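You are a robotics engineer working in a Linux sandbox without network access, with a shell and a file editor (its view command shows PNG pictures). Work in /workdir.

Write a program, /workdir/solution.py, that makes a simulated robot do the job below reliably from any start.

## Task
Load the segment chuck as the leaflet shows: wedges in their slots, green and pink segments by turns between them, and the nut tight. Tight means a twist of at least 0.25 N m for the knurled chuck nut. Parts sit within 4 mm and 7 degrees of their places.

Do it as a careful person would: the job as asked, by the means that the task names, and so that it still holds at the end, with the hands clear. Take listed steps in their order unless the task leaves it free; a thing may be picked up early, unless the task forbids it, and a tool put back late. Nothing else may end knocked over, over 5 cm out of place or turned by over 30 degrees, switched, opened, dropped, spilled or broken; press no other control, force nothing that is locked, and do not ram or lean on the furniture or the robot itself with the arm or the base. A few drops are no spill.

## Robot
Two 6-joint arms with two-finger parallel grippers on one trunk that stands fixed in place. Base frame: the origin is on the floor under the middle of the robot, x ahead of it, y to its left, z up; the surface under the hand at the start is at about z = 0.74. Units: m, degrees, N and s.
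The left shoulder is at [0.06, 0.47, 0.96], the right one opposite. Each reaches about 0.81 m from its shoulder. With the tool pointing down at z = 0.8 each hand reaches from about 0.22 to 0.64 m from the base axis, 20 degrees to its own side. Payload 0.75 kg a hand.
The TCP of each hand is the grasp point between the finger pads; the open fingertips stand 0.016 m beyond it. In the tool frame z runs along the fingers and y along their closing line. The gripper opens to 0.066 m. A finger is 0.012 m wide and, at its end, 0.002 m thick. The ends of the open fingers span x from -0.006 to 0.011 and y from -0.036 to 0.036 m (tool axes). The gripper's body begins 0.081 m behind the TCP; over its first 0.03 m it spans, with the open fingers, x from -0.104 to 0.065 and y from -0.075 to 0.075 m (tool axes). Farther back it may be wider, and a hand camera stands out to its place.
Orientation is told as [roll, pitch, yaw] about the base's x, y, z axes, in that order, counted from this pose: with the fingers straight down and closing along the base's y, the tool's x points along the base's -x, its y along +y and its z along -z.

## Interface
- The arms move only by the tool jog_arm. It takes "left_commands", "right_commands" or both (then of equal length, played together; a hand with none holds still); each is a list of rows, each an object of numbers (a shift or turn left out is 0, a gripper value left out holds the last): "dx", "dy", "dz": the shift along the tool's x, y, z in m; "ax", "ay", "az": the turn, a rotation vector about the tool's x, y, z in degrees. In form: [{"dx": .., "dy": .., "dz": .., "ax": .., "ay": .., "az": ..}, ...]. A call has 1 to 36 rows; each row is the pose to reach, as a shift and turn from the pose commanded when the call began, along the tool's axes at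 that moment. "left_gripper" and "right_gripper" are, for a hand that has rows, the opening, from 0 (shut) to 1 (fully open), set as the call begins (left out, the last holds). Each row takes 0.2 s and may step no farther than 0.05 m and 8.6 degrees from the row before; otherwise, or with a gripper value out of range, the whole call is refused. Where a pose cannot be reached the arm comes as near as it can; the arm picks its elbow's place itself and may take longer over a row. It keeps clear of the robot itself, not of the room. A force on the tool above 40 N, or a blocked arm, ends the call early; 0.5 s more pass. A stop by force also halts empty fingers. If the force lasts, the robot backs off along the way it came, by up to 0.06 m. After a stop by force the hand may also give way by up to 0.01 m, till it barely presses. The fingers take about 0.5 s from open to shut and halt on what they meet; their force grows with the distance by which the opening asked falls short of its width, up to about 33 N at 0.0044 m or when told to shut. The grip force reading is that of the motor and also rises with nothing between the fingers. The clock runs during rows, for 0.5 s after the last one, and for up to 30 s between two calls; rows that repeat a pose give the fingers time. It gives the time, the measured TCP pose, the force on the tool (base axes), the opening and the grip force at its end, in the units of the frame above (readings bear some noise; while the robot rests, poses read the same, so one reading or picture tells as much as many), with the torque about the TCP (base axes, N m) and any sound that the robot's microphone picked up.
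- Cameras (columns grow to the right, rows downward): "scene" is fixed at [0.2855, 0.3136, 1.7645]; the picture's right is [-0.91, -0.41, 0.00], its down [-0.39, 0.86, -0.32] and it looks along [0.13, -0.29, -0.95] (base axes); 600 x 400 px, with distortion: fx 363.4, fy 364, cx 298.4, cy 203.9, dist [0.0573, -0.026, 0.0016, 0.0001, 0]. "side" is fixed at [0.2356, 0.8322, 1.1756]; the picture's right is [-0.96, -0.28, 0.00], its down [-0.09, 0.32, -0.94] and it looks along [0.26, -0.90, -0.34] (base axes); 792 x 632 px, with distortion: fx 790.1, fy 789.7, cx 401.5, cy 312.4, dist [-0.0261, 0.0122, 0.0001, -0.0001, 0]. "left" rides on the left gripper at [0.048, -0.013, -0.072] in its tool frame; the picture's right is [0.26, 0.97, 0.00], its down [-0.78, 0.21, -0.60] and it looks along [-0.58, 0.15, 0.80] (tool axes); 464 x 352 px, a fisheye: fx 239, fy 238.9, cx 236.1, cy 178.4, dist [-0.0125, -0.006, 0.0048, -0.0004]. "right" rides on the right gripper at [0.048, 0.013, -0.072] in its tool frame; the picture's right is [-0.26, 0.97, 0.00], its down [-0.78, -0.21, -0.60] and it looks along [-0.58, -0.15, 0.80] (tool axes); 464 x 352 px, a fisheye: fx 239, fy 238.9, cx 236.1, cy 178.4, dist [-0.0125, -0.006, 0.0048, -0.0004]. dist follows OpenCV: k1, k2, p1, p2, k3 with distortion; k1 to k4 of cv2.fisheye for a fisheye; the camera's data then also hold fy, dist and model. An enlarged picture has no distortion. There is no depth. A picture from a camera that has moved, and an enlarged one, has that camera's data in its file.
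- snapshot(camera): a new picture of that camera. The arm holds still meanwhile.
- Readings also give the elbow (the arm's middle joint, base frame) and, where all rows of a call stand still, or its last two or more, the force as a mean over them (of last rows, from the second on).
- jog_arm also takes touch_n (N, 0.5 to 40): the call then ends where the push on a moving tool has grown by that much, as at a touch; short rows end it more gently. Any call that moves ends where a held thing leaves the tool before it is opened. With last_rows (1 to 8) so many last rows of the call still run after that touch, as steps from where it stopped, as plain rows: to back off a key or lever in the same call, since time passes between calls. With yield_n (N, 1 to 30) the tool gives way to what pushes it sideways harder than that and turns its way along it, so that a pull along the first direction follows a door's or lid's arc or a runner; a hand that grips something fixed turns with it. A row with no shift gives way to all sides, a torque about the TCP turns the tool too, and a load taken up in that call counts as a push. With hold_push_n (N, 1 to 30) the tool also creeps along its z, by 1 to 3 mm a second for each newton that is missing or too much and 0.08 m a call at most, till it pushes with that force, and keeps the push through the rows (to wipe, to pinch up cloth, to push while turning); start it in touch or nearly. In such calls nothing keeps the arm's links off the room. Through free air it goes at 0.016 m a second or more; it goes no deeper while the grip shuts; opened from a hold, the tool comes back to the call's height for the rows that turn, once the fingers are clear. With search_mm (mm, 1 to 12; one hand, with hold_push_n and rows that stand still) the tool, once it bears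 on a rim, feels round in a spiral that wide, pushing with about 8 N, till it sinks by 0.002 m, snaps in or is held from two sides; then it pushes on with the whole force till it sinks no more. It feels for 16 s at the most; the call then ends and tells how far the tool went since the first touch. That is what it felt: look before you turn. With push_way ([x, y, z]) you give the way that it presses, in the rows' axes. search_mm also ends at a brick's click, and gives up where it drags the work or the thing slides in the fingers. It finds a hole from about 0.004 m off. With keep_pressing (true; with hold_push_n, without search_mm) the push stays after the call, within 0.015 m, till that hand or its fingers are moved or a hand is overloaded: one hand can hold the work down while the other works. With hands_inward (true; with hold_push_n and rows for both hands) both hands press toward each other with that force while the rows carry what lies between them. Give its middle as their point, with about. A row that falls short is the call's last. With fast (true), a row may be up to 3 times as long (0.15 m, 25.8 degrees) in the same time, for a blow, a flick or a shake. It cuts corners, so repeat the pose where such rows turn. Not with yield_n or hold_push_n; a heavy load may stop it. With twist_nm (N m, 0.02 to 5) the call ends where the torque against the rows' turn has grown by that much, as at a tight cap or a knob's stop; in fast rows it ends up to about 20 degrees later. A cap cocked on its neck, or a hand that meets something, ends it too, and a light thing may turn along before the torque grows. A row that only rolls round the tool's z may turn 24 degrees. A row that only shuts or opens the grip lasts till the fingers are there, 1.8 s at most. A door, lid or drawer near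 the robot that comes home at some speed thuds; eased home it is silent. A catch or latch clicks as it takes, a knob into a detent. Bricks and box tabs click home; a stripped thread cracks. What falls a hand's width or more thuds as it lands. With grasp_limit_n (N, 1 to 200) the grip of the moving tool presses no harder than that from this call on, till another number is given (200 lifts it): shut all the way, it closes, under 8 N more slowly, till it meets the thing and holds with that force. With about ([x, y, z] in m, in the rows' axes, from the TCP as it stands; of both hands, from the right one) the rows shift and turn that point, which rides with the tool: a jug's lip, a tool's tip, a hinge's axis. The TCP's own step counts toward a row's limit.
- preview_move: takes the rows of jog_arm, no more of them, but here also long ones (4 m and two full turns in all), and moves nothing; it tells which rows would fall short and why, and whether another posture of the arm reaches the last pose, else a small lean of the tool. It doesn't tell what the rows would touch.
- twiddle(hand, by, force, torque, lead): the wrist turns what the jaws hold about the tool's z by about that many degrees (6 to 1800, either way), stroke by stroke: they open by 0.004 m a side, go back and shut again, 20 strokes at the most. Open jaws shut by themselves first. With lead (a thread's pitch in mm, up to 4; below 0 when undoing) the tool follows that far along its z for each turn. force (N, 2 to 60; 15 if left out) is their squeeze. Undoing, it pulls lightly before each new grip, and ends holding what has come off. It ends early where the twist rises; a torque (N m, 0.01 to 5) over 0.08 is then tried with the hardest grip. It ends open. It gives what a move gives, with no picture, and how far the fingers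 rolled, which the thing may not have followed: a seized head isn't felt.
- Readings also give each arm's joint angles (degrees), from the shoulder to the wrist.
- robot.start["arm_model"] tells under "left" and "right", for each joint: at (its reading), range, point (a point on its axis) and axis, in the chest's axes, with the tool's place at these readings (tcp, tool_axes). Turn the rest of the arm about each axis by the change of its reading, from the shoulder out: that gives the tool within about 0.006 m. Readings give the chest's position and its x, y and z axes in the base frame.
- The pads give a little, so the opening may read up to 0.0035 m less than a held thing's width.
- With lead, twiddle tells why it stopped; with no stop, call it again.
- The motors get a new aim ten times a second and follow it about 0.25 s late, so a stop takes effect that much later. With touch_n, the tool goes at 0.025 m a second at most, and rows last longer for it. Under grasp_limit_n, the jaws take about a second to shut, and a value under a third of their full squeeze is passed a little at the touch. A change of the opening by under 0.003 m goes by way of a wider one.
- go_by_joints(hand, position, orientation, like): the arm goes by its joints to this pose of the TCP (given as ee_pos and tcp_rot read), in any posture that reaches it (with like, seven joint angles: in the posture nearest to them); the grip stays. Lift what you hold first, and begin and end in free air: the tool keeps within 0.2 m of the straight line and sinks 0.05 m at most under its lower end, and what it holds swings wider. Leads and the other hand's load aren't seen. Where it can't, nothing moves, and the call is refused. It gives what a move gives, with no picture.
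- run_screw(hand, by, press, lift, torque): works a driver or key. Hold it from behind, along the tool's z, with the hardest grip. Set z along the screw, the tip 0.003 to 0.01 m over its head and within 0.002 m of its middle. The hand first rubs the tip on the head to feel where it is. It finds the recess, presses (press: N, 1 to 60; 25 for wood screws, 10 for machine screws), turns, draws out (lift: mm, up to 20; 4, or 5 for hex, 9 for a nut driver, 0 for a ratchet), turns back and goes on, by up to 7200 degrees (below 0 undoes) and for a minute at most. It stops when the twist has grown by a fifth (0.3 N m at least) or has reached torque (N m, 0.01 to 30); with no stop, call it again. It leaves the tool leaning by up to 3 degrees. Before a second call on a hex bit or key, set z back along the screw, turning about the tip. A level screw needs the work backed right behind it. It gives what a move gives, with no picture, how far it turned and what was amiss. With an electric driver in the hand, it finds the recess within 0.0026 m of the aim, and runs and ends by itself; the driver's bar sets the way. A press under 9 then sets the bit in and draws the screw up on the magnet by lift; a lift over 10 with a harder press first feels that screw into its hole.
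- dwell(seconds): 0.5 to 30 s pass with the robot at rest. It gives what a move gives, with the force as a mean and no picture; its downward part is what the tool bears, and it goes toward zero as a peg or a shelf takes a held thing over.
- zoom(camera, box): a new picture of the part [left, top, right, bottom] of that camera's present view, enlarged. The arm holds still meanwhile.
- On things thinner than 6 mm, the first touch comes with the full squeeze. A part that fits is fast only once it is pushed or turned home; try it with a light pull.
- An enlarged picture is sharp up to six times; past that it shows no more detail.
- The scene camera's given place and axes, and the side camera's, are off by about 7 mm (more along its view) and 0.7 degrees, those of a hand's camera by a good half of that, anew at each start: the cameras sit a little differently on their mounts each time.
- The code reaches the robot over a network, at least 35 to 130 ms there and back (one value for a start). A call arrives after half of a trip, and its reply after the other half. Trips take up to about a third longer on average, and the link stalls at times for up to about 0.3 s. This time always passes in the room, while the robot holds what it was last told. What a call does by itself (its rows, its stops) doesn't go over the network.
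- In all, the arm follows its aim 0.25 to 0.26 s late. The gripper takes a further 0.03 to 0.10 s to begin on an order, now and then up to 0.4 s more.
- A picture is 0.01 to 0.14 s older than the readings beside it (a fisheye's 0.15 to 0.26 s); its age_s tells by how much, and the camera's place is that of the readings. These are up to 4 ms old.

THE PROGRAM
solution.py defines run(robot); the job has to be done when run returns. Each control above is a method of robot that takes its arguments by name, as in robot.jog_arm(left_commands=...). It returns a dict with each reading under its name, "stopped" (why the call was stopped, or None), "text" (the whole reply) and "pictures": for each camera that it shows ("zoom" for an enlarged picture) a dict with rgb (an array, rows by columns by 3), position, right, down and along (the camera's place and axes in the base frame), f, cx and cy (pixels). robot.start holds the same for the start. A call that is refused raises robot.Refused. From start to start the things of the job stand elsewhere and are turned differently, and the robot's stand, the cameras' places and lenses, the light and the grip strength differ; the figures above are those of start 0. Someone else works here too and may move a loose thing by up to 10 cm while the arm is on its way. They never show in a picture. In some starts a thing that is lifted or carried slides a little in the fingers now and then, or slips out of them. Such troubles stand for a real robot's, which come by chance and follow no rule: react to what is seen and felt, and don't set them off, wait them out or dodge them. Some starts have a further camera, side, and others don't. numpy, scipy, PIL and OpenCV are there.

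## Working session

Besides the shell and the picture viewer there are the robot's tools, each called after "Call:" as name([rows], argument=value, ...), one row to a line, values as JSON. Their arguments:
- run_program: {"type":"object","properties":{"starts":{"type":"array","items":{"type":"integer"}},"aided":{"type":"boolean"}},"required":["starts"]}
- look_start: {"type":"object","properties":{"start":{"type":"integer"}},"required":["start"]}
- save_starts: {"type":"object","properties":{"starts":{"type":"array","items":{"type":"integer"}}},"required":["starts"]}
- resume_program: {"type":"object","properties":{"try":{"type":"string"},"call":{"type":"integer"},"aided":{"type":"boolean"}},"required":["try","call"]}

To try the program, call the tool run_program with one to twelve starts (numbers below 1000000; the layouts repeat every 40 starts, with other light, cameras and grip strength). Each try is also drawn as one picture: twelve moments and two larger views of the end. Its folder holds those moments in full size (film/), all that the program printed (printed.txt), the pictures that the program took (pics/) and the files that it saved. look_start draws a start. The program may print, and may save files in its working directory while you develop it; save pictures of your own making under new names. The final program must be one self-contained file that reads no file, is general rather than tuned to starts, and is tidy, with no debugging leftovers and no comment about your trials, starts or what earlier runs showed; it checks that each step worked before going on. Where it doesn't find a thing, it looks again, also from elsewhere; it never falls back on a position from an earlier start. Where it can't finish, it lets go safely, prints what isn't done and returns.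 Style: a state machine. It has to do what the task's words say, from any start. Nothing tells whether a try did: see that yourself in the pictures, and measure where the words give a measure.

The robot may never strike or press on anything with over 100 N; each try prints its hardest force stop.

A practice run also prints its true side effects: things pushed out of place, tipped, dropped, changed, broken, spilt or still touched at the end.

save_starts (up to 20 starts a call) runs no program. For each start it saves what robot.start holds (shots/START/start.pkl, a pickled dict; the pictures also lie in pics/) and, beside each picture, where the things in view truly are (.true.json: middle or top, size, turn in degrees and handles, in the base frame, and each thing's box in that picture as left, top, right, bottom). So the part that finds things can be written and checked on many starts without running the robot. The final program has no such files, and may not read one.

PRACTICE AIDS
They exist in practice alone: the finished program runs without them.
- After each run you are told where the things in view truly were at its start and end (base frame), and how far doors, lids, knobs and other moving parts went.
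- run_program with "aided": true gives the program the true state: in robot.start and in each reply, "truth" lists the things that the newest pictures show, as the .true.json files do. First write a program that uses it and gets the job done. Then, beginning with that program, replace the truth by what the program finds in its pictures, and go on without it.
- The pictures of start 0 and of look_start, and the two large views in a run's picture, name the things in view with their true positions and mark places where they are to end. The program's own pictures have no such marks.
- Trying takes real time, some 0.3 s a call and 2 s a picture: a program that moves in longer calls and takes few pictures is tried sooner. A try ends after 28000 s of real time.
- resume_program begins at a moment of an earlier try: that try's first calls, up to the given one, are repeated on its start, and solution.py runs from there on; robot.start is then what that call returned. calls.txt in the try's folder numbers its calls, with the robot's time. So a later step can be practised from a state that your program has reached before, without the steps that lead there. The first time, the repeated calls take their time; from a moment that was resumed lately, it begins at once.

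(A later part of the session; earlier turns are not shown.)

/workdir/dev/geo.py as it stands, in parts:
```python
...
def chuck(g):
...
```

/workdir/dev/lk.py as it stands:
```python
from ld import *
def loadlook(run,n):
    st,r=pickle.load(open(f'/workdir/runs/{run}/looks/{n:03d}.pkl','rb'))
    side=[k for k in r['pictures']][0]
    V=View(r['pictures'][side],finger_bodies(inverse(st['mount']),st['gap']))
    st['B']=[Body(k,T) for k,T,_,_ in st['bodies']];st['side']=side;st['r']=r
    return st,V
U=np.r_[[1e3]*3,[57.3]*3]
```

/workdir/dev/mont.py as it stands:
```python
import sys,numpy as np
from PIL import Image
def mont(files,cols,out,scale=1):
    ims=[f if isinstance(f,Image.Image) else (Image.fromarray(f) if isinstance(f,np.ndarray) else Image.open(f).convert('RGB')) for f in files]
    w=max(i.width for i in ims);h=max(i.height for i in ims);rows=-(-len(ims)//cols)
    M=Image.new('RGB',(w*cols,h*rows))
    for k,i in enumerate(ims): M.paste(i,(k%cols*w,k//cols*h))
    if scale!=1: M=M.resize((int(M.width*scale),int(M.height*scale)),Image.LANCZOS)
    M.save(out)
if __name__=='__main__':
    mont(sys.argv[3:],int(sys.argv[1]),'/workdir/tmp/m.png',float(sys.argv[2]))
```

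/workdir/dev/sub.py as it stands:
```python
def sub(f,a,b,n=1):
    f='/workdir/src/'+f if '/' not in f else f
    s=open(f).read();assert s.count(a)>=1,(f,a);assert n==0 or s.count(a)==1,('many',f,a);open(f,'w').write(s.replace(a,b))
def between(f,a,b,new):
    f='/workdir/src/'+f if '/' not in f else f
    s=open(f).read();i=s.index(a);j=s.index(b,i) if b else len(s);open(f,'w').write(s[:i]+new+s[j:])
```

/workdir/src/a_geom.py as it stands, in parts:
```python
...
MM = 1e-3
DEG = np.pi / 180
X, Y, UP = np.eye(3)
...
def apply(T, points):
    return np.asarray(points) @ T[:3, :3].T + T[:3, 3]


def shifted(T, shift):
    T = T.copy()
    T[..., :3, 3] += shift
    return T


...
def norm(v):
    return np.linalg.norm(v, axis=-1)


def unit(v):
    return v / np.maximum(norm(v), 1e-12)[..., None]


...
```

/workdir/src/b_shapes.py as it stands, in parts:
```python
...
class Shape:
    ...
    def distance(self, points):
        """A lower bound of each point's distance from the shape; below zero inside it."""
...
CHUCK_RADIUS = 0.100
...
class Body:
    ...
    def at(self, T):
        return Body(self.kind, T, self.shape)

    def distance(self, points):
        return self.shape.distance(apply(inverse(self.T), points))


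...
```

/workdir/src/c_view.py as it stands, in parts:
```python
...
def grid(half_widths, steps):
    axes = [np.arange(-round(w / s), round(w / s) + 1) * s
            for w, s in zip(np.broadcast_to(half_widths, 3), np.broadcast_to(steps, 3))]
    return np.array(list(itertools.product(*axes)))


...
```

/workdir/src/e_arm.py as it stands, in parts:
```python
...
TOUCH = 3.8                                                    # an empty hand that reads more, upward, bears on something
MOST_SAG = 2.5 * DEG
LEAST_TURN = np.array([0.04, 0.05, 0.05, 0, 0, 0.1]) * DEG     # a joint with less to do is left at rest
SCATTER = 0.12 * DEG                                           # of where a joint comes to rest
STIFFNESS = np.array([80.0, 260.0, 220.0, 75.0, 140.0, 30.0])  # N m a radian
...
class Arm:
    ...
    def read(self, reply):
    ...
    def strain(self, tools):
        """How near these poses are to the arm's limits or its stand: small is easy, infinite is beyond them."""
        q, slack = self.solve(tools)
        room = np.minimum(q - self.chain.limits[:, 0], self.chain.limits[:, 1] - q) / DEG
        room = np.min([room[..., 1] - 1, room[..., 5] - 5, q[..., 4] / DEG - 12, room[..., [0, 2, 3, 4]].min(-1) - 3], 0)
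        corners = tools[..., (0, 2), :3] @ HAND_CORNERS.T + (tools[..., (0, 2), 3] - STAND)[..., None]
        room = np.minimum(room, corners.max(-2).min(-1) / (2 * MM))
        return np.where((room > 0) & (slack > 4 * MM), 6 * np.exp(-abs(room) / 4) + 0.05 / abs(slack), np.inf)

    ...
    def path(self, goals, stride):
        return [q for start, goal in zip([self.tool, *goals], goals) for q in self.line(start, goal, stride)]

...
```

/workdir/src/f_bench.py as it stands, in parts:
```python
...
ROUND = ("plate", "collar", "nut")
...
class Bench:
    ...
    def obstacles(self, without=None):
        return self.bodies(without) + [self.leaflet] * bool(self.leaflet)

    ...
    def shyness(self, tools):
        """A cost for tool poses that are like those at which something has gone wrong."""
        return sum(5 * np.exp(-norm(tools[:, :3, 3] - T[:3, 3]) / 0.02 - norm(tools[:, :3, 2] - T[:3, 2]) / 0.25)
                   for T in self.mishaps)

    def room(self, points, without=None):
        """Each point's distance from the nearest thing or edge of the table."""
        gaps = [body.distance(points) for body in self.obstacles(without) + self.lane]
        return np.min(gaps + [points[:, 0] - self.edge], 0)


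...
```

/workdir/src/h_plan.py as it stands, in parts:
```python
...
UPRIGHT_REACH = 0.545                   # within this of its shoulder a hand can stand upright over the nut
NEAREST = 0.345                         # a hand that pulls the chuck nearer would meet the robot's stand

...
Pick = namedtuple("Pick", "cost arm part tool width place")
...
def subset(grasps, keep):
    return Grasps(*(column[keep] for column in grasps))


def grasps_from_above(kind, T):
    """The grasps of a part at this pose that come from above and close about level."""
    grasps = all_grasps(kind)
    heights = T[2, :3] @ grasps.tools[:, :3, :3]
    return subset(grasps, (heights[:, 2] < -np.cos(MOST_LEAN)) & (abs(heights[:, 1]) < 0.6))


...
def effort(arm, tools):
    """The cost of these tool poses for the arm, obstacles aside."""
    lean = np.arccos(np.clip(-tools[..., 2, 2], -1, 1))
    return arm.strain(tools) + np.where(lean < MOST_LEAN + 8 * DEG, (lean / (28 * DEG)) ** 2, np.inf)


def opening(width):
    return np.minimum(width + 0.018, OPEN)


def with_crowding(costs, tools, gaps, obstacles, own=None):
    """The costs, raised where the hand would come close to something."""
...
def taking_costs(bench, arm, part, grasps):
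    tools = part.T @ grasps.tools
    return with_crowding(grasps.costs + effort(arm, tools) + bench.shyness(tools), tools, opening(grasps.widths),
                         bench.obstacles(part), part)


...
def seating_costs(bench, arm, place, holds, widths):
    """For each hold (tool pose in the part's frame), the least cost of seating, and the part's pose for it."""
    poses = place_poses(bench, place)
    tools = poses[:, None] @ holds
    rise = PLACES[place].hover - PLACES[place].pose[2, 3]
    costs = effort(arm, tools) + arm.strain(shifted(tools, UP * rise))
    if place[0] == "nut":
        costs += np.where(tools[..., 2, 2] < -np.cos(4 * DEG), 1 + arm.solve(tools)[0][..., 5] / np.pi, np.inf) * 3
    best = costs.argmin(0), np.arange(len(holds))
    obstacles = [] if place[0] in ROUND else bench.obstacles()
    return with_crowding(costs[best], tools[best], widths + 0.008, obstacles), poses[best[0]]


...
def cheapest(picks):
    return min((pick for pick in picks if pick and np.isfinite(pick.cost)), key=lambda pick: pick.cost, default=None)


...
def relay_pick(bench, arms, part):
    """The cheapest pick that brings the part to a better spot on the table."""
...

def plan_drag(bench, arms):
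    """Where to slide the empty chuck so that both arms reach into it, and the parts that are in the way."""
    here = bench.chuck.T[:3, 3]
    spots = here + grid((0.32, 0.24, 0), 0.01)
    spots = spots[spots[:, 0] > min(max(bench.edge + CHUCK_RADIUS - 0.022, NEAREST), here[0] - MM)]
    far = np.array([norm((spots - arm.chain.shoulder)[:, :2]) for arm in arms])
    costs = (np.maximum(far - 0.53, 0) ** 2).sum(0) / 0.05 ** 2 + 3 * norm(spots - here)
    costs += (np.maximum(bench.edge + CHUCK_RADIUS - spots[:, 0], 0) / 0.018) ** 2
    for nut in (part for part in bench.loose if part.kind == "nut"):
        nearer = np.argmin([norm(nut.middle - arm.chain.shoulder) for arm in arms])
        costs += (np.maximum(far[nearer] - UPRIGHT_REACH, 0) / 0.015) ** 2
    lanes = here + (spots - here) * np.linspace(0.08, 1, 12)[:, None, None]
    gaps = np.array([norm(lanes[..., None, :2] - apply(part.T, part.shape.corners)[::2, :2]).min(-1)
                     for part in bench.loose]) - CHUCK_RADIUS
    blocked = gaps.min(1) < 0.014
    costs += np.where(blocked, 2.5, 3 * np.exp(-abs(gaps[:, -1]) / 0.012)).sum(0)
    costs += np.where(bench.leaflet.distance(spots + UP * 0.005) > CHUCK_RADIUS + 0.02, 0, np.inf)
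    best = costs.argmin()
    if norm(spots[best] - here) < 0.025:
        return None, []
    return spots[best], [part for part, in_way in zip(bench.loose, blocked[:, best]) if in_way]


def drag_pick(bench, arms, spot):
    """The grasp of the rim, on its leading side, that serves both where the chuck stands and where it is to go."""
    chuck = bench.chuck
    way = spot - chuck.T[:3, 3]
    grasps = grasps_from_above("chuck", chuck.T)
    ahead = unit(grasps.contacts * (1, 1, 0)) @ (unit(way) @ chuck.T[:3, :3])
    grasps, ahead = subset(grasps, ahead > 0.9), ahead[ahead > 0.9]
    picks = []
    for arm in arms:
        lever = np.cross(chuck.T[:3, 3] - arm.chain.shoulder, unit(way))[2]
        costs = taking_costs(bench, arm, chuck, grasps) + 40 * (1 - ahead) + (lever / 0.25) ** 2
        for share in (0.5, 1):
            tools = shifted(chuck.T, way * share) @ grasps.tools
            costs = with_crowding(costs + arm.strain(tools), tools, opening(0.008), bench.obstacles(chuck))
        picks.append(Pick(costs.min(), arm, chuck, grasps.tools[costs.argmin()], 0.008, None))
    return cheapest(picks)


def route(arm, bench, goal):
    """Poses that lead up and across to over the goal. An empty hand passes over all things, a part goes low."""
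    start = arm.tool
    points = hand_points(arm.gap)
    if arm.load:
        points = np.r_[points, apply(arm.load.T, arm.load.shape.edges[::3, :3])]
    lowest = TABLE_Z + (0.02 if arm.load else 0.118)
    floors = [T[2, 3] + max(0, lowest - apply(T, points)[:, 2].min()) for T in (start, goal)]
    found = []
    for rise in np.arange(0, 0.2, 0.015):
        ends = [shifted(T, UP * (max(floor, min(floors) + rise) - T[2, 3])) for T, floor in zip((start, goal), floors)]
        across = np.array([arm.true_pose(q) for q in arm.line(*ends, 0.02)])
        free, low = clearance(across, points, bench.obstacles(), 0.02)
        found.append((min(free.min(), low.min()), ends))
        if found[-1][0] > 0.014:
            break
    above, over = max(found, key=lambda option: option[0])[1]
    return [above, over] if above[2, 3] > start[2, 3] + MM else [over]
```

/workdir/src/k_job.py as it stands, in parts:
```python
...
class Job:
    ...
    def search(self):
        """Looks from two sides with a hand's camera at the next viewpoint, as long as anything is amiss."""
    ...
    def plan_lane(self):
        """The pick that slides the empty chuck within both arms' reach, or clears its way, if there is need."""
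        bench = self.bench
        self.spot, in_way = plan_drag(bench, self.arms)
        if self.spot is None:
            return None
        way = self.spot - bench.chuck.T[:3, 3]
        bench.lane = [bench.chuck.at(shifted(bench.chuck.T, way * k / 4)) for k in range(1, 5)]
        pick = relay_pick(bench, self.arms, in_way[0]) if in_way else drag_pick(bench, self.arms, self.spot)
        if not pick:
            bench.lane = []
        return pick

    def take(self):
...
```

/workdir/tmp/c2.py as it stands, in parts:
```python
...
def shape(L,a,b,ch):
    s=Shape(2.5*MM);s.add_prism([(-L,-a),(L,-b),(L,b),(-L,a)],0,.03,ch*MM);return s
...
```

```bash
cd /workdir; cp -r src tmp/src_v5; cat dev/simplan.py; cat dev/tload.py; cat dev/ld.py
```

```text
from ld import *
import time
class FakeRobot:
    def __init__(s,n): s.start=pickle.load(open(f'/workdir/shots/{n}/start.pkl','rb'))
rng=np.random.default_rng(0)
lo,hi=map(int,sys.argv[1:3])
SC=pickle.load(open('/workdir/tmp/scenes.pkl','rb'))
def down(b,arms,pk):
    k=pk.part.kind
    c,T=Staging(b,arms,pk.part).best(pk.arm,squared(k,pk.tool),pk.width);b.loose.append(Body(k,T));return c
for s in (range(lo,hi) if len(sys.argv)==3 else map(int,sys.argv[1:])):
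    rng=np.random.default_rng(s+int(os.environ.get('SEED',0))*100);t0=time.time();r=FakeRobot(s);arms=[Arm(r,a) for a in('left','right')]
    for a in arms: a.errors[:6]=rng.uniform(-3.5,3.5,6)*DEG
    B=truth(s);b=Bench();b.chuck=B[0];b.loose=B[1:];b.edge=SC[s][0];b.leaflet=Body('leaflet',SC[s][1]);out=[]
    for _ in range(8):
        b.lane=[]
        p,bl=plan_drag(b,arms)
        if p is None: break
        b.lane=[b.chuck.at(shifted(b.chuck.T,(p-b.chuck.T[:3,3])*k)) for k in (.25,.5,.75,1)]
        if bl:
            x=bl[0];pk=relay_pick(b,arms,x)
            if not pk: out.append('NOCLEAR');break
            b.loose.remove(x);down(b,arms,pk);out.append(f'<{x.kind} {pk.cost:.0f}>');continue
        pk=drag_pick(b,arms,p)
        if not pk: out.append('NODRAG');break
        out.append(f'D{pk.arm.side[0]}{np.arccos(-pk.tool[2,2])/DEG:.0f},{pk.cost:.0f},{norm(p-b.chuck.T[:3,3])*100:.0f}cm')
        b.chuck=b.chuck.at(pose(p,b.chuck.T[:3,:3]))
    b.lane=[]
    while (k:=b.next_kind()) and len(out)<30:
        pk=plan_pick(b,arms,k)
        if pk is None: out.append('STUCK '+k);break
        b.loose.remove(pk.part);lean=np.arccos(np.clip(-pk.tool[2,2],-1,1))/DEG
        if pk.place: b.seated[pk.place]=Body(k,b.place_pose(pk.place));out.append(f'{k[0]}{pk.arm.side[0].upper()}{lean:.0f}')
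        else:
            c=down(b,arms,pk);out.append(f'[{k[0]}{pk.arm.side[0].upper()}{lean:.0f} w{pk.width*1e3:.0f} c{pk.cost:.0f}]')
            if os.environ.get('V'): print(k,pk.part.T[:2,3],'->',b.loose[-1].T[:2,3],yaw_of(b.loose[-1].T)/DEG,c,'leaflet',b.leaflet.T[:2,3],b.free_places(k))
    print(s,f'e{b.edge:.2f}',b.chuck.T[:2,3],np.array([norm(b.chuck.T[:2,3]-a.chain.shoulder[:2]) for a in arms]),' '.join(out),f'{time.time()-t0:.0f}s',flush=True)
from lk import *
import re,time
class FA:
    def __init__(s,st): 
        s.mount=st['mount'];s.camera=st['cam'];s.gap=st['gap'];s.load=st['load'] and Body(*st['load']);s.hold=s.load and s.load.T;s.glimpse=None;s.room=st['room'];s.fit=None
    def camera_spread(s): return s.room
    def learn(s,f): s.fit=f;s.camera=f.camera
    @property
    def tool(s): return s.camera@inverse(s.mount)
def mk(run,n):
    st,V=loadlook(run,n);a=FA(st);b=Bench();f=None
    for i,(B,(k,T,lo,fo)) in enumerate(zip(st['B'],st['bodies'])):
        if k=='chuck': b.chuck=B
        elif lo: b.loose.append(B)
        else: b.seated[min(PLACES,key=lambda p:norm((b.chuck.T@PLACES[p].pose-T)[:3,3]))]=B
        if fo: f=B
    return st,V,a,b,f
def things(st):
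    T=st['r']['truth'];return T['things'] if isinstance(T,dict) else T
def err(st,b,body):
    T=things(st);c=[t for t in T if t['name']=='chuck body'][0]
    C=flat_pose(*c['centre'][:2],0);C[:3,:3]=rot(UP*(yaw_of(b.chuck.T)+wrap(c['yaw']*DEG-yaw_of(b.chuck.T),60*DEG)))
    p=apply(C@inverse(b.chuck.T),body.middle)
    t=min((t for t in T if KIND[t['name']]==body.kind),key=lambda t:norm(p-t['centre']))
    return (p-t['centre'])/MM,np.arccos(np.clip(body.T[2,2],-1,1))/DEG,t['tilt']
def cases(pat,test):
    for run in sorted(glob.glob('/workdir/runs/'+pat)):
        for l in open(run+'/out.txt'):
            m=re.match(r'  look (\d+) ',l)
            if m and test(l): yield os.path.basename(run),int(m[1]),l
if __name__=='__main__':
    part=int(sys.argv[1]);sel=dict(slid=lambda l:'SLID' in l or re.search(r'load 0\.([0-6]|7[0-4])',l),all=lambda l:'load' in l)[sys.argv[2]]
    for i,(run,n,l) in enumerate(cases('01[67]*',sel)):
        if i%2!=part: continue
        try: st,V,a,b,f=mk(run,n)
        except Exception as e: continue
        T0=a.load.T;t0=time.time();s=[];import ld;ml=ld.measure_load
        def ml2(*x): s.append(ml(*x));return s[0]
        ld.measure_load=ml2;ok=look(a,b,f,V);ld.measure_load=ml
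        try: e,t,tt=err(st,b,a.load.at(a.tool@a.load.T))
        except Exception: continue
        print(run[:3],run[9:],n,a.load.kind,ok,f'{s[0]:.2f}',(difference(T0,a.load.T)*U).round(0),'err',e.round(0),f'{norm(e):.1f} tilt {t:.0f}/{tt}',f'{time.time()-t0:.1f}s','BAD' if abs(e[2])>2.5 or norm(e)>3.5 and f is b.chuck or abs(t-tt)>4 else '',flush=True)
import glob,sys,pickle,json,os
sys.path.insert(0,'/workdir/dev')
from mont import mont
for _f in sorted(glob.glob('/workdir/src/[a-y]_*.py')): exec(compile(open(_f).read(),_f,'exec'))
np.set_printoptions(linewidth=200,suppress=True,precision=2)
KIND={'chuck body':'chuck','brass wedge':'wedge','coarse grinding segment':'green','fine grinding segment':'pink','clamp plate':'plate','thrust collar':'collar','knurled chuck nut':'nut'}
def truth(s): return [Body(KIND[t['name']],flat_pose(*t['centre'][:2],t['yaw']*DEG)) for t in json.load(open(f'/workdir/shots/{s%40}/pics/000_scene.true.json'))['things']]
def overlay(view,camera,bodies,others=(),k=2,gamma=.7):
    im=cv2.resize((255*(view.rgb/255.)**gamma).astype(np.uint8),None,fx=k,fy=k,interpolation=cv2.INTER_CUBIC)
    for b in bodies:
        P,_,_=visible_edges(view,camera,b,list(bodies)+list(others))
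        if len(P):
            for p in view.project(apply(inverse(camera)@b.T,P)):
                cv2.circle(im,tuple(int(round(x)) for x in ((p+.5)*k-.5)),1,(255,0,255) if b.kind!='finger' else (0,255,255),-1)
    return im
def rpy2R(r): return Rotation.from_euler('xyz',r,degrees=True).as_matrix()@np.diag([-1.,1,-1])
def toolof(r,a): return pose(r[a+'_ee_pos'],rpy2R(r[a+'_tcp_rot']))
```

```bash
cd /workdir; python3 - <<'E'
import re,glob,numpy as np
# support of the part just let go (look after 'home True')
v=[]
for f in sorted(glob.glob('runs/017_*/out.txt')):
    L=open(f).read().split('\n')
    for i,l in enumerate(L):
        if l.startswith('== take'): k=re.search(r"', '(\w\w)",l)[1]
        if l.startswith('  home True'):
            for m in L[i+1:i+4]:
                if m.startswith('  look'):
                    s=re.findall(k+r'(\d\.\d\d)/(\d+)',m)
                    if s: v.append((float(s[-1][0]),int(s[-1][1]),k,f[9:17],m.split()[1]))
                    else: v.append((0,0,k,f[9:17],m.split()[1]))
                    break
v.sort();print(len(v));print(v[:25])
E
```

```text
134
[(0, 0, 'we', 'start138', '107'), (0.45, 65, 'we', 'start138', '46'), (0.49, 57, 'we', 'start138', '27'), (0.66, 132, 'gr', 'start156', '68'), (0.7, 107, 'we', 'start123', '55'), (0.74, 90, 'we', 'start154', '38'), (0.74, 112, 'we', 'start142', '24'), (0.74, 142, 'gr', 'start154', '90'), (0.75, 122, 'gr', 'start146', '67'), (0.75, 126, 'pi', 'start159', '117'), (0.76, 107, 'co', 'start146', '119'), (0.77, 97, 'we', 'start149', '64'), (0.77, 103, 'we', 'start131', '43'), (0.77, 105, 'co', 'start156', '147'), (0.77, 108, 'we', 'start146', '17'), (0.77, 109, 'we', 'start131', '35'), (0.77, 137, 'pi', 'start149', '114'), (0.77, 142, 'pi', 'start128', '72'), (0.78, 87, 'we', 'start149',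 '35'), (0.78, 94, 'we', 'start142', '18'), (0.78, 106, 'we', 'start142', '12'), (0.78, 110, 'co', 'start154', '172'), (0.78, 120, 'gr', 'start159', '91'), (0.78, 121, 'pi', 'start128', '84'), (0.78, 123, 'gr', 'start159', '64')]
```

```bash
cd /workdir; python3 - <<'E'
import sys;sys.path.insert(0,'dev')
from sub import *
# joint margins
sub('e_arm.py','''        room = np.min([room[..., 1] - 1, room[..., 5] - 5, q[..., 4] / DEG - 12, room[..., [0, 2, 3, 4]].min(-1) - 3], 0)
''','''        room = np.minimum((room - JOINT_MARGINS).min(-1), q[..., 4] / DEG - 12)
''')
sub('e_arm.py','''MOST_SAG = 2.5 * DEG
''','''MOST_SAG = 2.5 * DEG
JOINT_MARGINS = (3, 2.5, 3, 3, 3, 5)                           # degrees that a plan keeps from each joint's ends
''')
# segments are in the way of the hand with a round part
sub('h_plan.py','''    obstacles = [] if place[0] in ROUND else bench.obstacles()
''','''    obstacles = [body for body in bench.obstacles() if place[0] not in ROUND or body.kind in ("green", "pink")]
''')
# lever
sub('h_plan.py','''NEAREST = 0.345 ''','''MOST_LEVER = 0.44                       # a pull that passes farther from the shoulder bends the arm too much
NEAREST = 0.345 ''')
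sub('h_plan.py','''    costs += np.where(bench.leaflet.distance(spots + UP * 0.005) > CHUCK_RADIUS + 0.02, 0, np.inf)
''','''    costs += np.where(bench.leaflet.distance(spots + UP * 0.005) > CHUCK_RADIUS + 0.02, 0, np.inf)
    ways = unit(spots - here)
    able = [(lever(arm, here, ways) < MOST_LEVER)
            & (norm((here + ways * CHUCK_RADIUS - arm.chain.shoulder)[:, :2]) < 0.66) for arm in arms]
    costs += np.where(np.any(able, 0) | (norm(spots - here) < MM), 0, np.inf)
''')
sub('h_plan.py','''def plan_drag(bench, arms):''','''def lever(arm, point, way):
    """How far from the arm's shoulder a level pull at a point passes."""
    return abs(np.cross(point - arm.chain.shoulder, way)[..., 2])


def plan_drag(bench, arms):''')
sub('h_plan.py','''        lever = np.cross(chuck.T[:3, 3] - arm.chain.shoulder, unit(way))[2]
        costs = taking_costs(bench, arm, chuck, grasps) + 40 * (1 - ahead) + (lever / 0.25) ** 2
''','''        bend = lever(arm, chuck.T[:3, 3], unit(way))
        costs = taking_costs(bench, arm, chuck, grasps) + 40 * (1 - ahead)
        costs += (bend / 0.25) ** 2 if bend < MOST_LEVER else np.inf
''')
E
(python3 dev/simplan.py 0 20 > tmp/sp_a.txt 2>&1 &) ; python3 dev/simplan.py 20 40 > tmp/sp_b.txt 2>&1; sleep 20; cat tmp/sp_a.txt tmp/sp_b.txt | cut -c1-260
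```

```text
0 e0.26 [ 0.35 -0.01] [0.56 0.54] <pink 11> Dl32,11,17cm wR0 wR0 wR0 wR8 wR16 wR24 gL8 gL24 [gL24 w64 c26] gL24 pL8 pL16 pL24 pL8 cR0 nR0 20s
1 e0.18 [ 0.35 -0.01] [0.56 0.54] Dr8,3,8cm wR0 wR16 wR0 wR8 wR16 wR24 gL0 gL16 gL24 pL8 pL8 pL24 pL8 cR0 nR0 17s
2 e0.24 [ 0.35 -0.02] [0.57 0.54] Dl16,8,12cm wR0 wR0 wR0 wR8 wR16 wR24 gL0 gL16 [gL40 w64 c33] gR8 pL8 pL16 pR24 pL8 cR16 nR0 16s
3 e0.31 [ 0.4  -0.04] [0.61 0.55] <pink 11> Dl40,10,13cm wR0 wR0 wR0 wR8 wR24 wR24 gL16 gL32 [gL40 w38 c45] gL40 pL0 pL32 pL32 pL16 cR8 nR0 19s
4 e0.18 [ 0.35 -0.01] [0.56 0.54] <plate 12> Dr32,7,10cm wR8 wR0 wR0 wR8 wR16 wR16 gL0 gL24 gL24 pL8 pL8 [pL0 w26 c15] pR16 pL8 cR8 nR0 19s
5 e0.24 [ 0.35 -0.01] [0.56 0.55] Dl40,7,14cm wR0 wR0 wR0 wR16 wR16 wR24 gL0 gL32 gL16 pL0 pL8 pL40 pL8 cR0 nR0 15s
6 e0.20 [ 0.35 -0.  ] [0.56 0.55] Dr0,2,6cm wR0 wR0 wR0 wR8 wR16 [wR16 w51 c18] wR16 gL0 gL16 gL24 pL8 pL8 pL24 pL8 cR16 [nR32 w42 c17] nR0 18s
7 e0.24 [ 0.35 -0.01] [0.56 0.55] <pink 12> Dl24,9,16cm wR0 wR0 wR0 wR8 wR16 wR16 gL24 gL24 gL32 pR8 pL8 pL8 pL8 cR0 nR0 14s
8 e0.24 [ 0.35 -0.08] [0.62 0.49] Dl32,6,8cm wR0 wR0 wR0 wR8 wR8 wR8 gL8 gR40 [gL24 w26 c18] gL24 pL8 pL16 pR24 pL16 cR0 nR0 14s
9 e0.25 [ 0.49 -0.15] [0.76 0.53] <pink 11> <plate 11> NODRAG wR0 wR0 wR0 wR8 wR16 wR16 gR48 gL48 [gL8 w26 c14] gR16 pR32 [pL0 w26 c13] pR16 [pL0 w26 c20] pR32 [pL8 w38 c14] pR8 cR24 nR0 18s
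10 e0.28 [ 0.38 -0.04] [0.6  0.53] <collar 11> Dl40,10,14cm wR0 wR0 wR8 wR16 wR24 wR32 gL32 gL40 [gL48 w64 c38] gR16 pL0 pL32 pL32 pL16 cR0 nR0 16s
11 e0.25 [ 0.35 -0.  ] [0.55 0.55] <plate 12> Dl16,9,16cm wR0 wR0 wR0 wR16 wR16 wR24 gL16 gL32 gL24 pL8 pL8 pL40 pL8 cR8 nR0 13s
12 e0.25 [ 0.35 -0.01] [0.56 0.54] Dr32,7,14cm wR0 wR0 wR0 wR16 wR16 wR24 gL0 gL8 [gL16 w64 c29] gR32 pL0 pL16 pL32 pL8 cR0 nR0 15s
13 e0.19 [ 0.35 -0.01] [0.56 0.55] Dr0,10,8cm wR0 wR0 wR0 wR16 wR16 wR16 gL8 gL8 gL24 pL8 pL8 pL24 pL8 cR16 nR0 16s
14 e0.19 [ 0.35 -0.06] [0.61 0.5 ] Dl16,7,7cm wR0 wR0 wR0 wR0 wR8 wR24 gL8 gR40 gL24 pL8 pL16 pR16 pL16 cR8 nR0 16s
15 e0.20 [ 0.35 -0.01] [0.56 0.54] Dr24,9,9cm wR0 wR0 wR0 wR8 wR16 wR16 gL0 gL16 gL24 pL8 pL8 pL24 pL8 cR16 nR0 18s
16 e0.26 [ 0.35 -0.  ] [0.55 0.55] Dr24,4,6cm wR8 wR16 wR16 wR8 wR24 wR16 gL8 gL8 gL32 pL0 pL8 pL40 pL8 cR8 nR0 15s
17 e0.19 [ 0.35 -0.03] [0.58 0.53] Dl8,3,7cm wR0 wR0 wR0 wR8 wR16 wR16 gL0 gL16 [gL32 w64 c30] gR8 pL8 pL16 pL32 pL16 cR0 nR0 17s
18 e0.31 [ 0.4  -0.03] [0.6  0.56] Dr16,3,11cm wR0 wR0 wR8 wR32 wR16 [wR37 w34 c33] wR24 gL16 gL0 [gL48 w26 c27] gR8 pL0 pL32 pL32 pL16 cR8 nR0 17s
19 e0.26 [ 0.36 -0.02] [0.57 0.54] Dl24,3,5cm wR0 wR0 wR0 wR8 wR16 wR16 gL0 gL16 [gL48 w26 c26] gR16 pL8 pL16 pL24 pL8 cR32 nR0 17s
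20 e0.20 [ 0.35 -0.04] [0.58 0.52] Dl8,3,8cm wR0 wR0 wR8 wR8 wR8 wR16 gL0 gL16 gL40 pL8 pL16 pR24 pL16 cR0 nR0 15s
21 e0.24 [ 0.35 -0.03] [0.58 0.53] Dl24,5,11cm wR0 wR0 wR16 wR8 wR16 wR16 gL8 gL16 [gL48 w26 c27] gR8 pL8 pL16 pL40 pL8 cR0 nR0 16s
22 e0.25 [ 0.35 -0.01] [0.56 0.54] Dr0,9,11cm wR0 wR0 wR8 wR0 wR16 [wR32 w51 c19] wR16 gL24 gL24 gL24 pL8 pL8 pL24 pL8 cR0 nR0 20s
23 e0.30 [ 0.4  -0.03] [0.6  0.55] Dl40,8,15cm wR0 wR0 wR8 wR16 wR24 wR32 gL8 gL40 [gL40 w64 c30] gL32 pL16 pL16 [pL0 w26 c26] pR32 pL16 cR40 nR0 17s
24 e0.26 [ 0.36 -0.02] [0.57 0.54] Dl24,7,9cm wR0 wR0 wR0 wR8 wR16 wR16 gL0 gL16 gL32 pL8 pL8 pL32 pL8 cR0 nR0 17s
25 e0.26 [ 0.36 -0.05] [0.6  0.51] Dl16,6,8cm wR0 wR0 wR0 wR8 wR8 wR16 gL24 gL24 [gL32 w64 c31] gR24 pL0 pL24 pR16 pL16 cR0 nR0 18s
26 e0.29 [ 0.55 -0.09] [0.75 0.62] <wedge 10> <collar 10> NODRAG wR8 wR16 wR40 wR40 [wR8 w22 c68] [wR0 w22 c66] [wR0 w22 c66] [wR0 w22 c66] [wR0 w22 c66] [wR0 w22 c66] [wR0 w22 c66] [wR0 w22 c66] [wR0 w22 c66] [wR0 w22 c66] [wR0 w22 c66] [wR0 w22 c66] [wR0 w22
27 e0.25 [ 0.35 -0.01] [0.56 0.54] Dl16,7,9cm wR0 wR0 wR8 wR0 wR16 wR24 gL8 gL24 gL24 pL8 pL8 pL24 pL8 cR24 nR0 18s
28 e0.19 [ 0.35 -0.  ] [0.56 0.55] Dl0,10,9cm wR8 wR0 wR0 wR8 wR16 wR16 gL0 gL16 gL16 pL8 pL8 pL24 pL8 cR16 nR0 21s
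29 e0.23 [ 0.35 -0.02] [0.56 0.54] <collar 11> Dl24,8,15cm wR0 wR0 wR0 wR8 wR16 [wR24 w51 c19] wR16 gL16 gL24 gL16 pL8 pL8 pL24 pL8 cR0 nR0 19s
30 e0.26 [ 0.35 -0.  ] [0.55 0.55] <collar 11> Dr32,12,18cm wR0 wR0 wR0 wR16 wR16 wR24 gL0 gL32 gL24 pL0 pL16 pL24 pL8 cL8 nR0 18s
31 e0.29 [ 0.38 -0.02] [0.59 0.55] Dr16,5,8cm wR0 wR0 wR0 wR16 wR24 wR32 gL8 gL16 [gL13 w38 c35] gL32 pL0 pL24 pL32 pL16 cR8 nR0 17s
32 e0.19 [ 0.35 -0.  ] [0.56 0.55] Dl16,5,8cm wR0 wR0 wR0 wR16 wR16 wR16 gL8 gL16 gL32 pL0 pL8 pL24 pL8 cR16 nR0 16s
33 e0.20 [ 0.35 -0.01] [0.55 0.55] <collar 11> Dr0,9,12cm wR0 wR0 wR0 wR8 wR16 wR16 gL0 gL16 gL24 pL0 pL8 pL24 pL8 cR0 nR0 16s
34 e0.28 [ 0.36 -0.01] [0.57 0.55] Dr8,8,17cm <pink 12> Dl16,4,9cm wR0 wR0 wR0 wR16 wR16 wR16 gL40 [gL32 w64 c26] gL16 [gL49 w38 c33] gR0 pL0 pL24 pL32 pL8 cR8 nR0 16s
35 e0.20 [ 0.35 -0.04] [0.58 0.52] Dl16,4,9cm wR0 wR0 wR0 wR8 wR16 wR16 gL16 gL8 gR32 pL0 pL24 pL32 pL16 cR0 nR0 8s
36 e0.31 [ 0.4  -0.03] [0.6  0.56] <wedge 11> Dr32,6,17cm wR0 wR0 wR8 wR16 wR16 wR40 gL0 gL24 [gL13 w38 c35] gL40 pL0 pL24 [pL8 w26 c30] pL32 pL16 cL16 nR0 13s
37 e0.24 [ 0.35 -0.02] [0.57 0.54] Dl16,7,12cm wR0 wR0 wR0 wR8 wR16 wR16 gL8 gL24 gL32 pL8 pL8 pL24 pL8 cR24 nR0 9s
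38 e0.26 [ 0.35 -0.02] [0.57 0.54] Dl24,10,12cm wR0 wR0 wR0 wR8 wR16 wR24 gL24 gL24 gL32 pL8 pL8 [pL0 w26 c23] pR32 pL8 cR16 nR0 10s
39 e0.30 [ 0.39 -0.03] [0.6  0.55] <plate 12> Dr32,7,19cm wR0 wR0 wR0 wR16 wR16 [wR40 w51 c23] wR16 gL8 gL24 [gL24 w26 c23] gR32 pL8 pL24 [pL16 w26 c23] pR32 pL16 cR8 nR0 12s
```

```bash
cd /workdir; python3 - <<'E'
import sys;sys.path.insert(0,'dev')
from sub import *
between('h_plan.py','def lever(arm','def route(','''def drag_pick(bench, arms, spot, in_way):
    """The grasp of the rim, on its leading side, that serves both where the chuck stands and where it is to go."""
    chuck = bench.chuck
    way = spot - chuck.T[:3, 3]
    grasps = grasps_from_above("chuck", chuck.T)
    ahead = unit(grasps.contacts * (1, 1, 0)) @ (unit(way) @ chuck.T[:3, :3])
    grasps, ahead = subset(grasps, ahead > 0.9), ahead[ahead > 0.9]
    tools = chuck.T @ grasps.tools
    obstacles = [body for body in bench.obstacles(chuck) if body not in in_way]
    picks = []
    for arm in arms:
        lever = abs(np.cross(chuck.T[:3, 3] - arm.chain.shoulder, unit(way))[2])
        costs = 40 * (1 - ahead) + bench.shyness(tools) + ((lever / 0.25) ** 2 if lever < MOST_LEVER else np.inf)
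        costs = with_crowding(costs + effort(arm, tools), tools, opening(0.008), obstacles, chuck)
        for later in (shifted(tools, way / 2), shifted(tools, way)):
            costs = with_crowding(costs + arm.strain(later), later, opening(0.008), obstacles)
        picks.append(Pick(costs.min(), arm, chuck, grasps.tools[costs.argmin()], 0.008, None))
    return cheapest(picks)


def plan_drag(bench, arms):
    """Where to slide the empty chuck so that both arms reach into it, the pick for it, and the parts in the way."""
    here = bench.chuck.T[:3, 3]
    spots = here + grid((0.32, 0.24, 0), 0.01)
    spots = spots[spots[:, 0] > min(max(bench.edge + CHUCK_RADIUS - 0.022, NEAREST), here[0] - MM)]
    far = np.array([norm((spots - arm.chain.shoulder)[:, :2]) for arm in arms])
    costs = (np.maximum(far - 0.53, 0) ** 2).sum(0) / 0.05 ** 2 + 3 * norm(spots - here)
    costs += (np.maximum(bench.edge + CHUCK_RADIUS - spots[:, 0], 0) / 0.018) ** 2
    for nut in (part for part in bench.loose if part.kind == "nut"):
        nearer = np.argmin([norm(nut.middle - arm.chain.shoulder) for arm in arms])
        costs += (np.maximum(far[nearer] - UPRIGHT_REACH, 0) / 0.015) ** 2
    lanes = here + (spots - here) * np.linspace(0.08, 1, 12)[:, None, None]
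    gaps = np.array([norm(lanes[..., None, :2] - apply(part.T, part.shape.corners)[::2, :2]).min(-1)
                     for part in bench.loose]) - CHUCK_RADIUS
    blocked = gaps.min(1) < 0.014
    costs += np.where(blocked, 2.5, 3 * np.exp(-abs(gaps[:, -1]) / 0.012)).sum(0)
    costs += np.where(bench.leaflet.distance(spots + UP * 0.005) > CHUCK_RADIUS + 0.02, 0, np.inf)
    ways, lengths = unit(spots - here), norm(spots - here)
    while np.isfinite(costs.min()) and lengths[costs.argmin()] > 0.025:
        best = costs.argmin()
        in_way = [part for part, stands in zip(bench.loose, blocked[:, best]) if stands]
        pick = drag_pick(bench, arms, spots[best], in_way)
        if pick:
            return spots[best], pick, in_way
        costs[(ways @ ways[best] > np.cos(3 * DEG)) & (lengths > lengths[best] - 0.02)] = np.inf
    return None, None, []


''')
sub('k_job.py','''        self.spot, in_way = plan_drag(bench, self.arms)
        if self.spot is None:
            return None
        way = self.spot - bench.chuck.T[:3, 3]
        bench.lane = [bench.chuck.at(shifted(bench.chuck.T, way * k / 4)) for k in range(1, 5)]
        pick = relay_pick(bench, self.arms, in_way[0]) if in_way else drag_pick(bench, self.arms, self.spot)
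        if not pick:
            bench.lane = []
        return pick
''','''        self.spot, pick, in_way = plan_drag(bench, self.arms)
        if in_way:
            way = self.spot - bench.chuck.T[:3, 3]
            bench.lane = [bench.chuck.at(shifted(bench.chuck.T, way * k / 4)) for k in range(1, 5)]
            pick = relay_pick(bench, self.arms, in_way[0])
        if not pick:
            bench.lane = []
        return pick
''')
sub('/workdir/dev/simplan.py','p,bl=plan_drag(b,arms)','p,dk,bl=plan_drag(b,arms)')
sub('/workdir/dev/simplan.py','pk=drag_pick(b,arms,p)','pk=dk')
E
(python3 dev/simplan.py 9 26 34 > tmp/sp_a.txt 2>&1 &) ; SEED=1 python3 dev/simplan.py 9 26 34 > tmp/sp_b.txt 2>&1; sleep 15; cat tmp/sp_a.txt tmp/sp_b.txt | cut -c1-260
```

```text
9 e0.25 [ 0.35 -0.11] [0.65 0.46] Dr0,8,15cm wR0 wR0 wR0 wR0 wR8 wR8 gL16 gR48 [gL32 w26 c20] gL32 pR16 pL24 pL24 pR16 cR24 nR0 16s
26 e0.29 [ 0.4  -0.05] [0.62 0.54] <wedge 10> Dl48,15,16cm wR0 wR8 wR8 wR16 wR16 wR16 gL8 gL24 [gL16 w64 c30] gR32 pL16 pL24 [pL37 w38 c33] pR40 pL16 cL24 nR0 16s
34 e0.28 [ 0.36 -0.01] [0.57 0.55] Dr8,8,17cm <pink 12> Dl16,4,9cm wR0 wR0 wR0 wR16 wR16 wR16 gL40 [gL32 w64 c26] gL16 [gL49 w38 c33] gR0 pL0 pL24 pL32 pL8 cR8 nR0 25s
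9 e0.25 [ 0.35 -0.11] [0.65 0.46] Dr0,8,15cm wR0 wR0 wR0 wR0 wR8 wR8 gL16 gR48 [gL32 w26 c20] gL32 pL24 pL24 pR16 pR16 cR24 nR0 16s
26 e0.29 [ 0.4  -0.05] [0.62 0.54] <wedge 10> Dl48,11,16cm wR0 wR8 wR8 wR8 wR16 wR16 gL8 gL24 [gL16 w64 c29] gR24 pL16 pL24 [pL31 w38 c31] pR32 pL16 cL24 nR0 17s
34 e0.28 [ 0.36 -0.01] [0.57 0.55] Dr8,8,17cm <pink 12> Dl16,4,9cm wR0 wR0 wR0 wR16 wR16 wR16 gL40 [gL32 w64 c26] gL16 [gL49 w38 c34] gR0 pL8 pL16 [pR32 w26 c19] pR8 pL8 cR8 nR0 21s
```

```bash
cd /workdir; python3 - <<'E'
import re,glob
for f in sorted(glob.glob('runs/01[67]_*/out.txt')):
    L=open(f).read().split('\n')
    for i,l in enumerate(L):
        m=re.search(r"== take.*?c(\d+) \('(\w)\w+', '(\w+)', array\((.*?)\), (None|\(.*?\)), 'lean', (\d+), 'w', np.float64\(([\d.]+)\)",l)
        if m and (m[3],round(float(m[7])*1000)) not in [('wedge',22),('green',26),('pink',26),('plate',38),('collar',30),('nut',42),('chuck',8)]:
            out=[]
            for x in L[i+1:]:
                if x.startswith('== plan') or x.startswith('== recover'): break
                if x.startswith('==') : out.append(x.split()[1])
                if x.startswith('Trouble'): out.append(x[:110])
                if 'load' in x and len(out)==1: out.append(re.search(r'load .*?\]',x)[0])
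            print(f[5:17],m[1],m[2],m[3],m[4],m[5],'L',m[6],'w',round(float(m[7])*1000),out)
E
```

```text
016_start106 365 l green [0.61, 0.19] ('pocket', 3) L 16 w 64 ['seat', 'load 0.92 [-0.4  0.8  0.9 -0.1  0.5 -0.2]']
016_start106 455 l pink [0.63, 0.09] None L 37 w 38 ['set_down', 'load 0.85 [ 4.2  2.1  0.9  0.2 -0.  -0.7]']
016_start114 267 l green [0.64, 0.11] ('pocket', 3) L 32 w 64 ['seat', 'load 0.85 [-0.1  1.8  1.6  1.7 -0.  -1. ]']
016_start114 338 l green [0.73, 0.2 ] None L 48 w 38 ['set_down', 'load 0.52 [ 5.   1.8 -0.5  2.2 -2.7 -3.5]']
016_start116 321 l green [0.61, 0.2 ] ('pocket', 4) L 16 w 64 ['seat', 'load 0.75 [-0.4  0.3  0.2  0.7 -0.4 -0.3]']
016_start119 181 r wedge [ 0.67, -0.19] None L 40 w 51 ['set_down', 'load 0.84 [ 0.3  1.   1.1 -0.4  0.1  0.3]']
016_start80/ 328 l green [0.65, 0.23] None L 16 w 64 ['set_down', 'load 0.85 [ 0.1 -0.1  0.6 -0.1  0.5 -0.2]']
016_start80/ 423 l pink [0.43, 0.32] ('pocket', 0) L 24 w 64 ['seat', 'load 0.91 [ 3.2  0.2 -1.1  0.4 -3.4 -3.2]']
016_start82/ 230 l green [0.69, 0.18] None L 40 w 64 ['set_down', 'load 0.87 [-1.5 -0.1  0.2  0.2 -0.1 -0.1]']
016_start83/ 349 l green [0.6 , 0.08] ('pocket', 2) L 24 w 64 ['seat', 'load 0.86 [ 0.3  1.3  1.3  1.2 -0.4 -0.2]']
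016_start83/ 373 l green [0.71, 0.2 ] None L 40 w 38 ['set_down', 'load 0.48 [ 0.2 -4.6  1.9 -0.1 -1.9  4. ]']
016_start90/ 248 l green [0.63, 0.09] ('pocket', 5) L 40 w 64 ['seat', 'load 0.88 [-0.3  0.5  2.   0.1  0.4  0.1]']
016_start90/ 272 l green [0.75, 0.21] None L 48 w 64 ['set_down', 'load 0.97 [-0.9 -1.3  1.2 -0.2  0.3  0.5]']
016_start97/ 269 l green [0.6 , 0.08] None L 40 w 64 ['set_down', 'load 0.88 [-0.4 -0.   1.5  0.1 -0.5  0. ]']
016_start98/ 163 r wedge [ 0.74, -0.3 ] None L 37 w 34 ['set_down', 'load 0.88 [ 6.2  6.6  0.8 14.7 -8.1 -1.8]']
017_start123 258 l green [0.59, 0.1 ] ('pocket', 0) L 24 w 64 ['seat', 'load 0.82 [ 0.1  2.2  1.2  1.4 -0.3 -0.3]']
017_start131 267 l green [0.63, 0.15] ('pocket', 1) L 24 w 64 ['seat', 'load 0.87 [-0.5  2.5  2.2  1.9 -0.  -0.3]']
017_start131 359 l pink [0.38, 0.26] ('pocket', 4) L 24 w 64 ['seat', 'set_down']
017_start138 236 r wedge [ 0.75, -0.31] None L 37 w 34 ['Trouble: the fingers did not close on the wedge.']
017_start138 266 r wedge [ 0.76, -0.31] None L 44 w 34 ['Trouble: the right arm stopped in row 4 (right hand): the held thing left the tool; the commanded pose is now ']
017_start138 299 r wedge [ 0.77, -0.31] None L 44 w 34 ['Trouble: the right arm stopped in row 4 (right hand): the held thing left the tool; the commanded pose is now ']
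017_start142 157 r wedge [ 0.63, -0.15] None L 24 w 51 ['set_down', 'load 0.93 [-1.2 -0.3  1.1 -0.3  0.4 -0.7]']
017_start142 240 l green [0.68, 0.4 ] ('pocket', 1) L 24 w 64 ['Trouble: the fingers did not get round the green.']
017_start142 263 l green [0.68, 0.4 ] ('pocket', 1) L 16 w 64 ['seat', 'load 0.89 [-1.1  0.5  0.9  0.1  0.7 -0.1]']
017_start142 334 l green [0.41, 0.37] None L 34 w 64 ['set_down', 'load 0.91 [ 0.2 -0.3  0.4  0.   0.9  0.7]']
017_start142 351 l pink [0.54, 0.23] None L 42 w 64 ['set_down', 'load 0.90 [ 0.5 -0.2 -0.2  0.1  0.3  0.4]']
017_start142 369 l pink [0.58, 0.31] None L 50 w 64 ['set_down', 'load 0.95 [ 0.2 -0.7  0.1  0.6  0.7  0. ]']
017_start146 294 l green [0.6 , 0.19] None L 16 w 64 ['set_down', 'load 0.79 [-0.6 -0.   1.2  0.2  0.   0.4]']
017_start146 386 l pink [0.63, 0.09] None L 31 w 38 ['set_down', 'load 0.88 [ 0.2  0.4  1.3 -1.3  1.  -0.3]']
017_start149 176 r wedge [ 0.66, -0.23] None L 24 w 51 ['set_down', 'load 0.90 [ 0.9 -0.4  0.6  0.  -0.1  0.1]']
017_start149 358 l green [0.58, 0.15] ('pocket', 2) L 17 w 64 ['seat', 'load 0.93 [ 0.5  0.2  0.4  0.   0.2 -0.1]']
017_start149 426 l pink [0.49, 0.26] ('pocket', 5) L 17 w 64 ['seat', 'load 0.85 [ 0.3 -0.2  0.3  0.  -0.1 -0.4]']
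017_start154 301 l green [0.56, 0.04] ('pocket', 2) L 40 w 64 ['seat', 'load 0.88 [-0.3 -0.2  1.3  0.2  0.   1.2]']
017_start154 344 l green [0.63, 0.11] None L 32 w 64 ['set_down', 'load 0.91 [ 0.6  0.6  0.9 -0.3 -0.2 -0.4]']
017_start154 388 l green [0.72, 0.19] None L 48 w 38 ['set_down', 'load 0.92 [-0.2 -2.9  1.1 -0.7 -0.2  3. ]']
017_start154 411 r green [0.42, 0.03] ('pocket', 0) L 32 w 64 ['seat', 'load 0.87 [ 1.   0.4  0.8  0.1 -0.6 -0.4]']
017_start156 206 r wedge [ 0.64, -0.11] None L 32 w 51 ['set_down', 'load 0.94 [-0.2 -0.8  0.9  0.3 -0.3 -0.1]']
017_start156 300 l green [0.62, 0.22] None L 20 w 38 ['set_down', 'load 0.82 [ 9.7  0.2  1.3  0.1 -6.2 -0.1]']
017_start159 179 r wedge [ 0.68, -0.2 ] None L 40 w 51 ['set_down', 'load 0.81 [-0.2  2.3  1.3 -0.1  0.5  0.4]']
017_start159 288 l green [0.57, 0.42] ('pocket', 5) L 41 w 64 ['seat', 'load 0.91 [-1.4 -0.1  1.6 -0.   1.1  0.3]']
```

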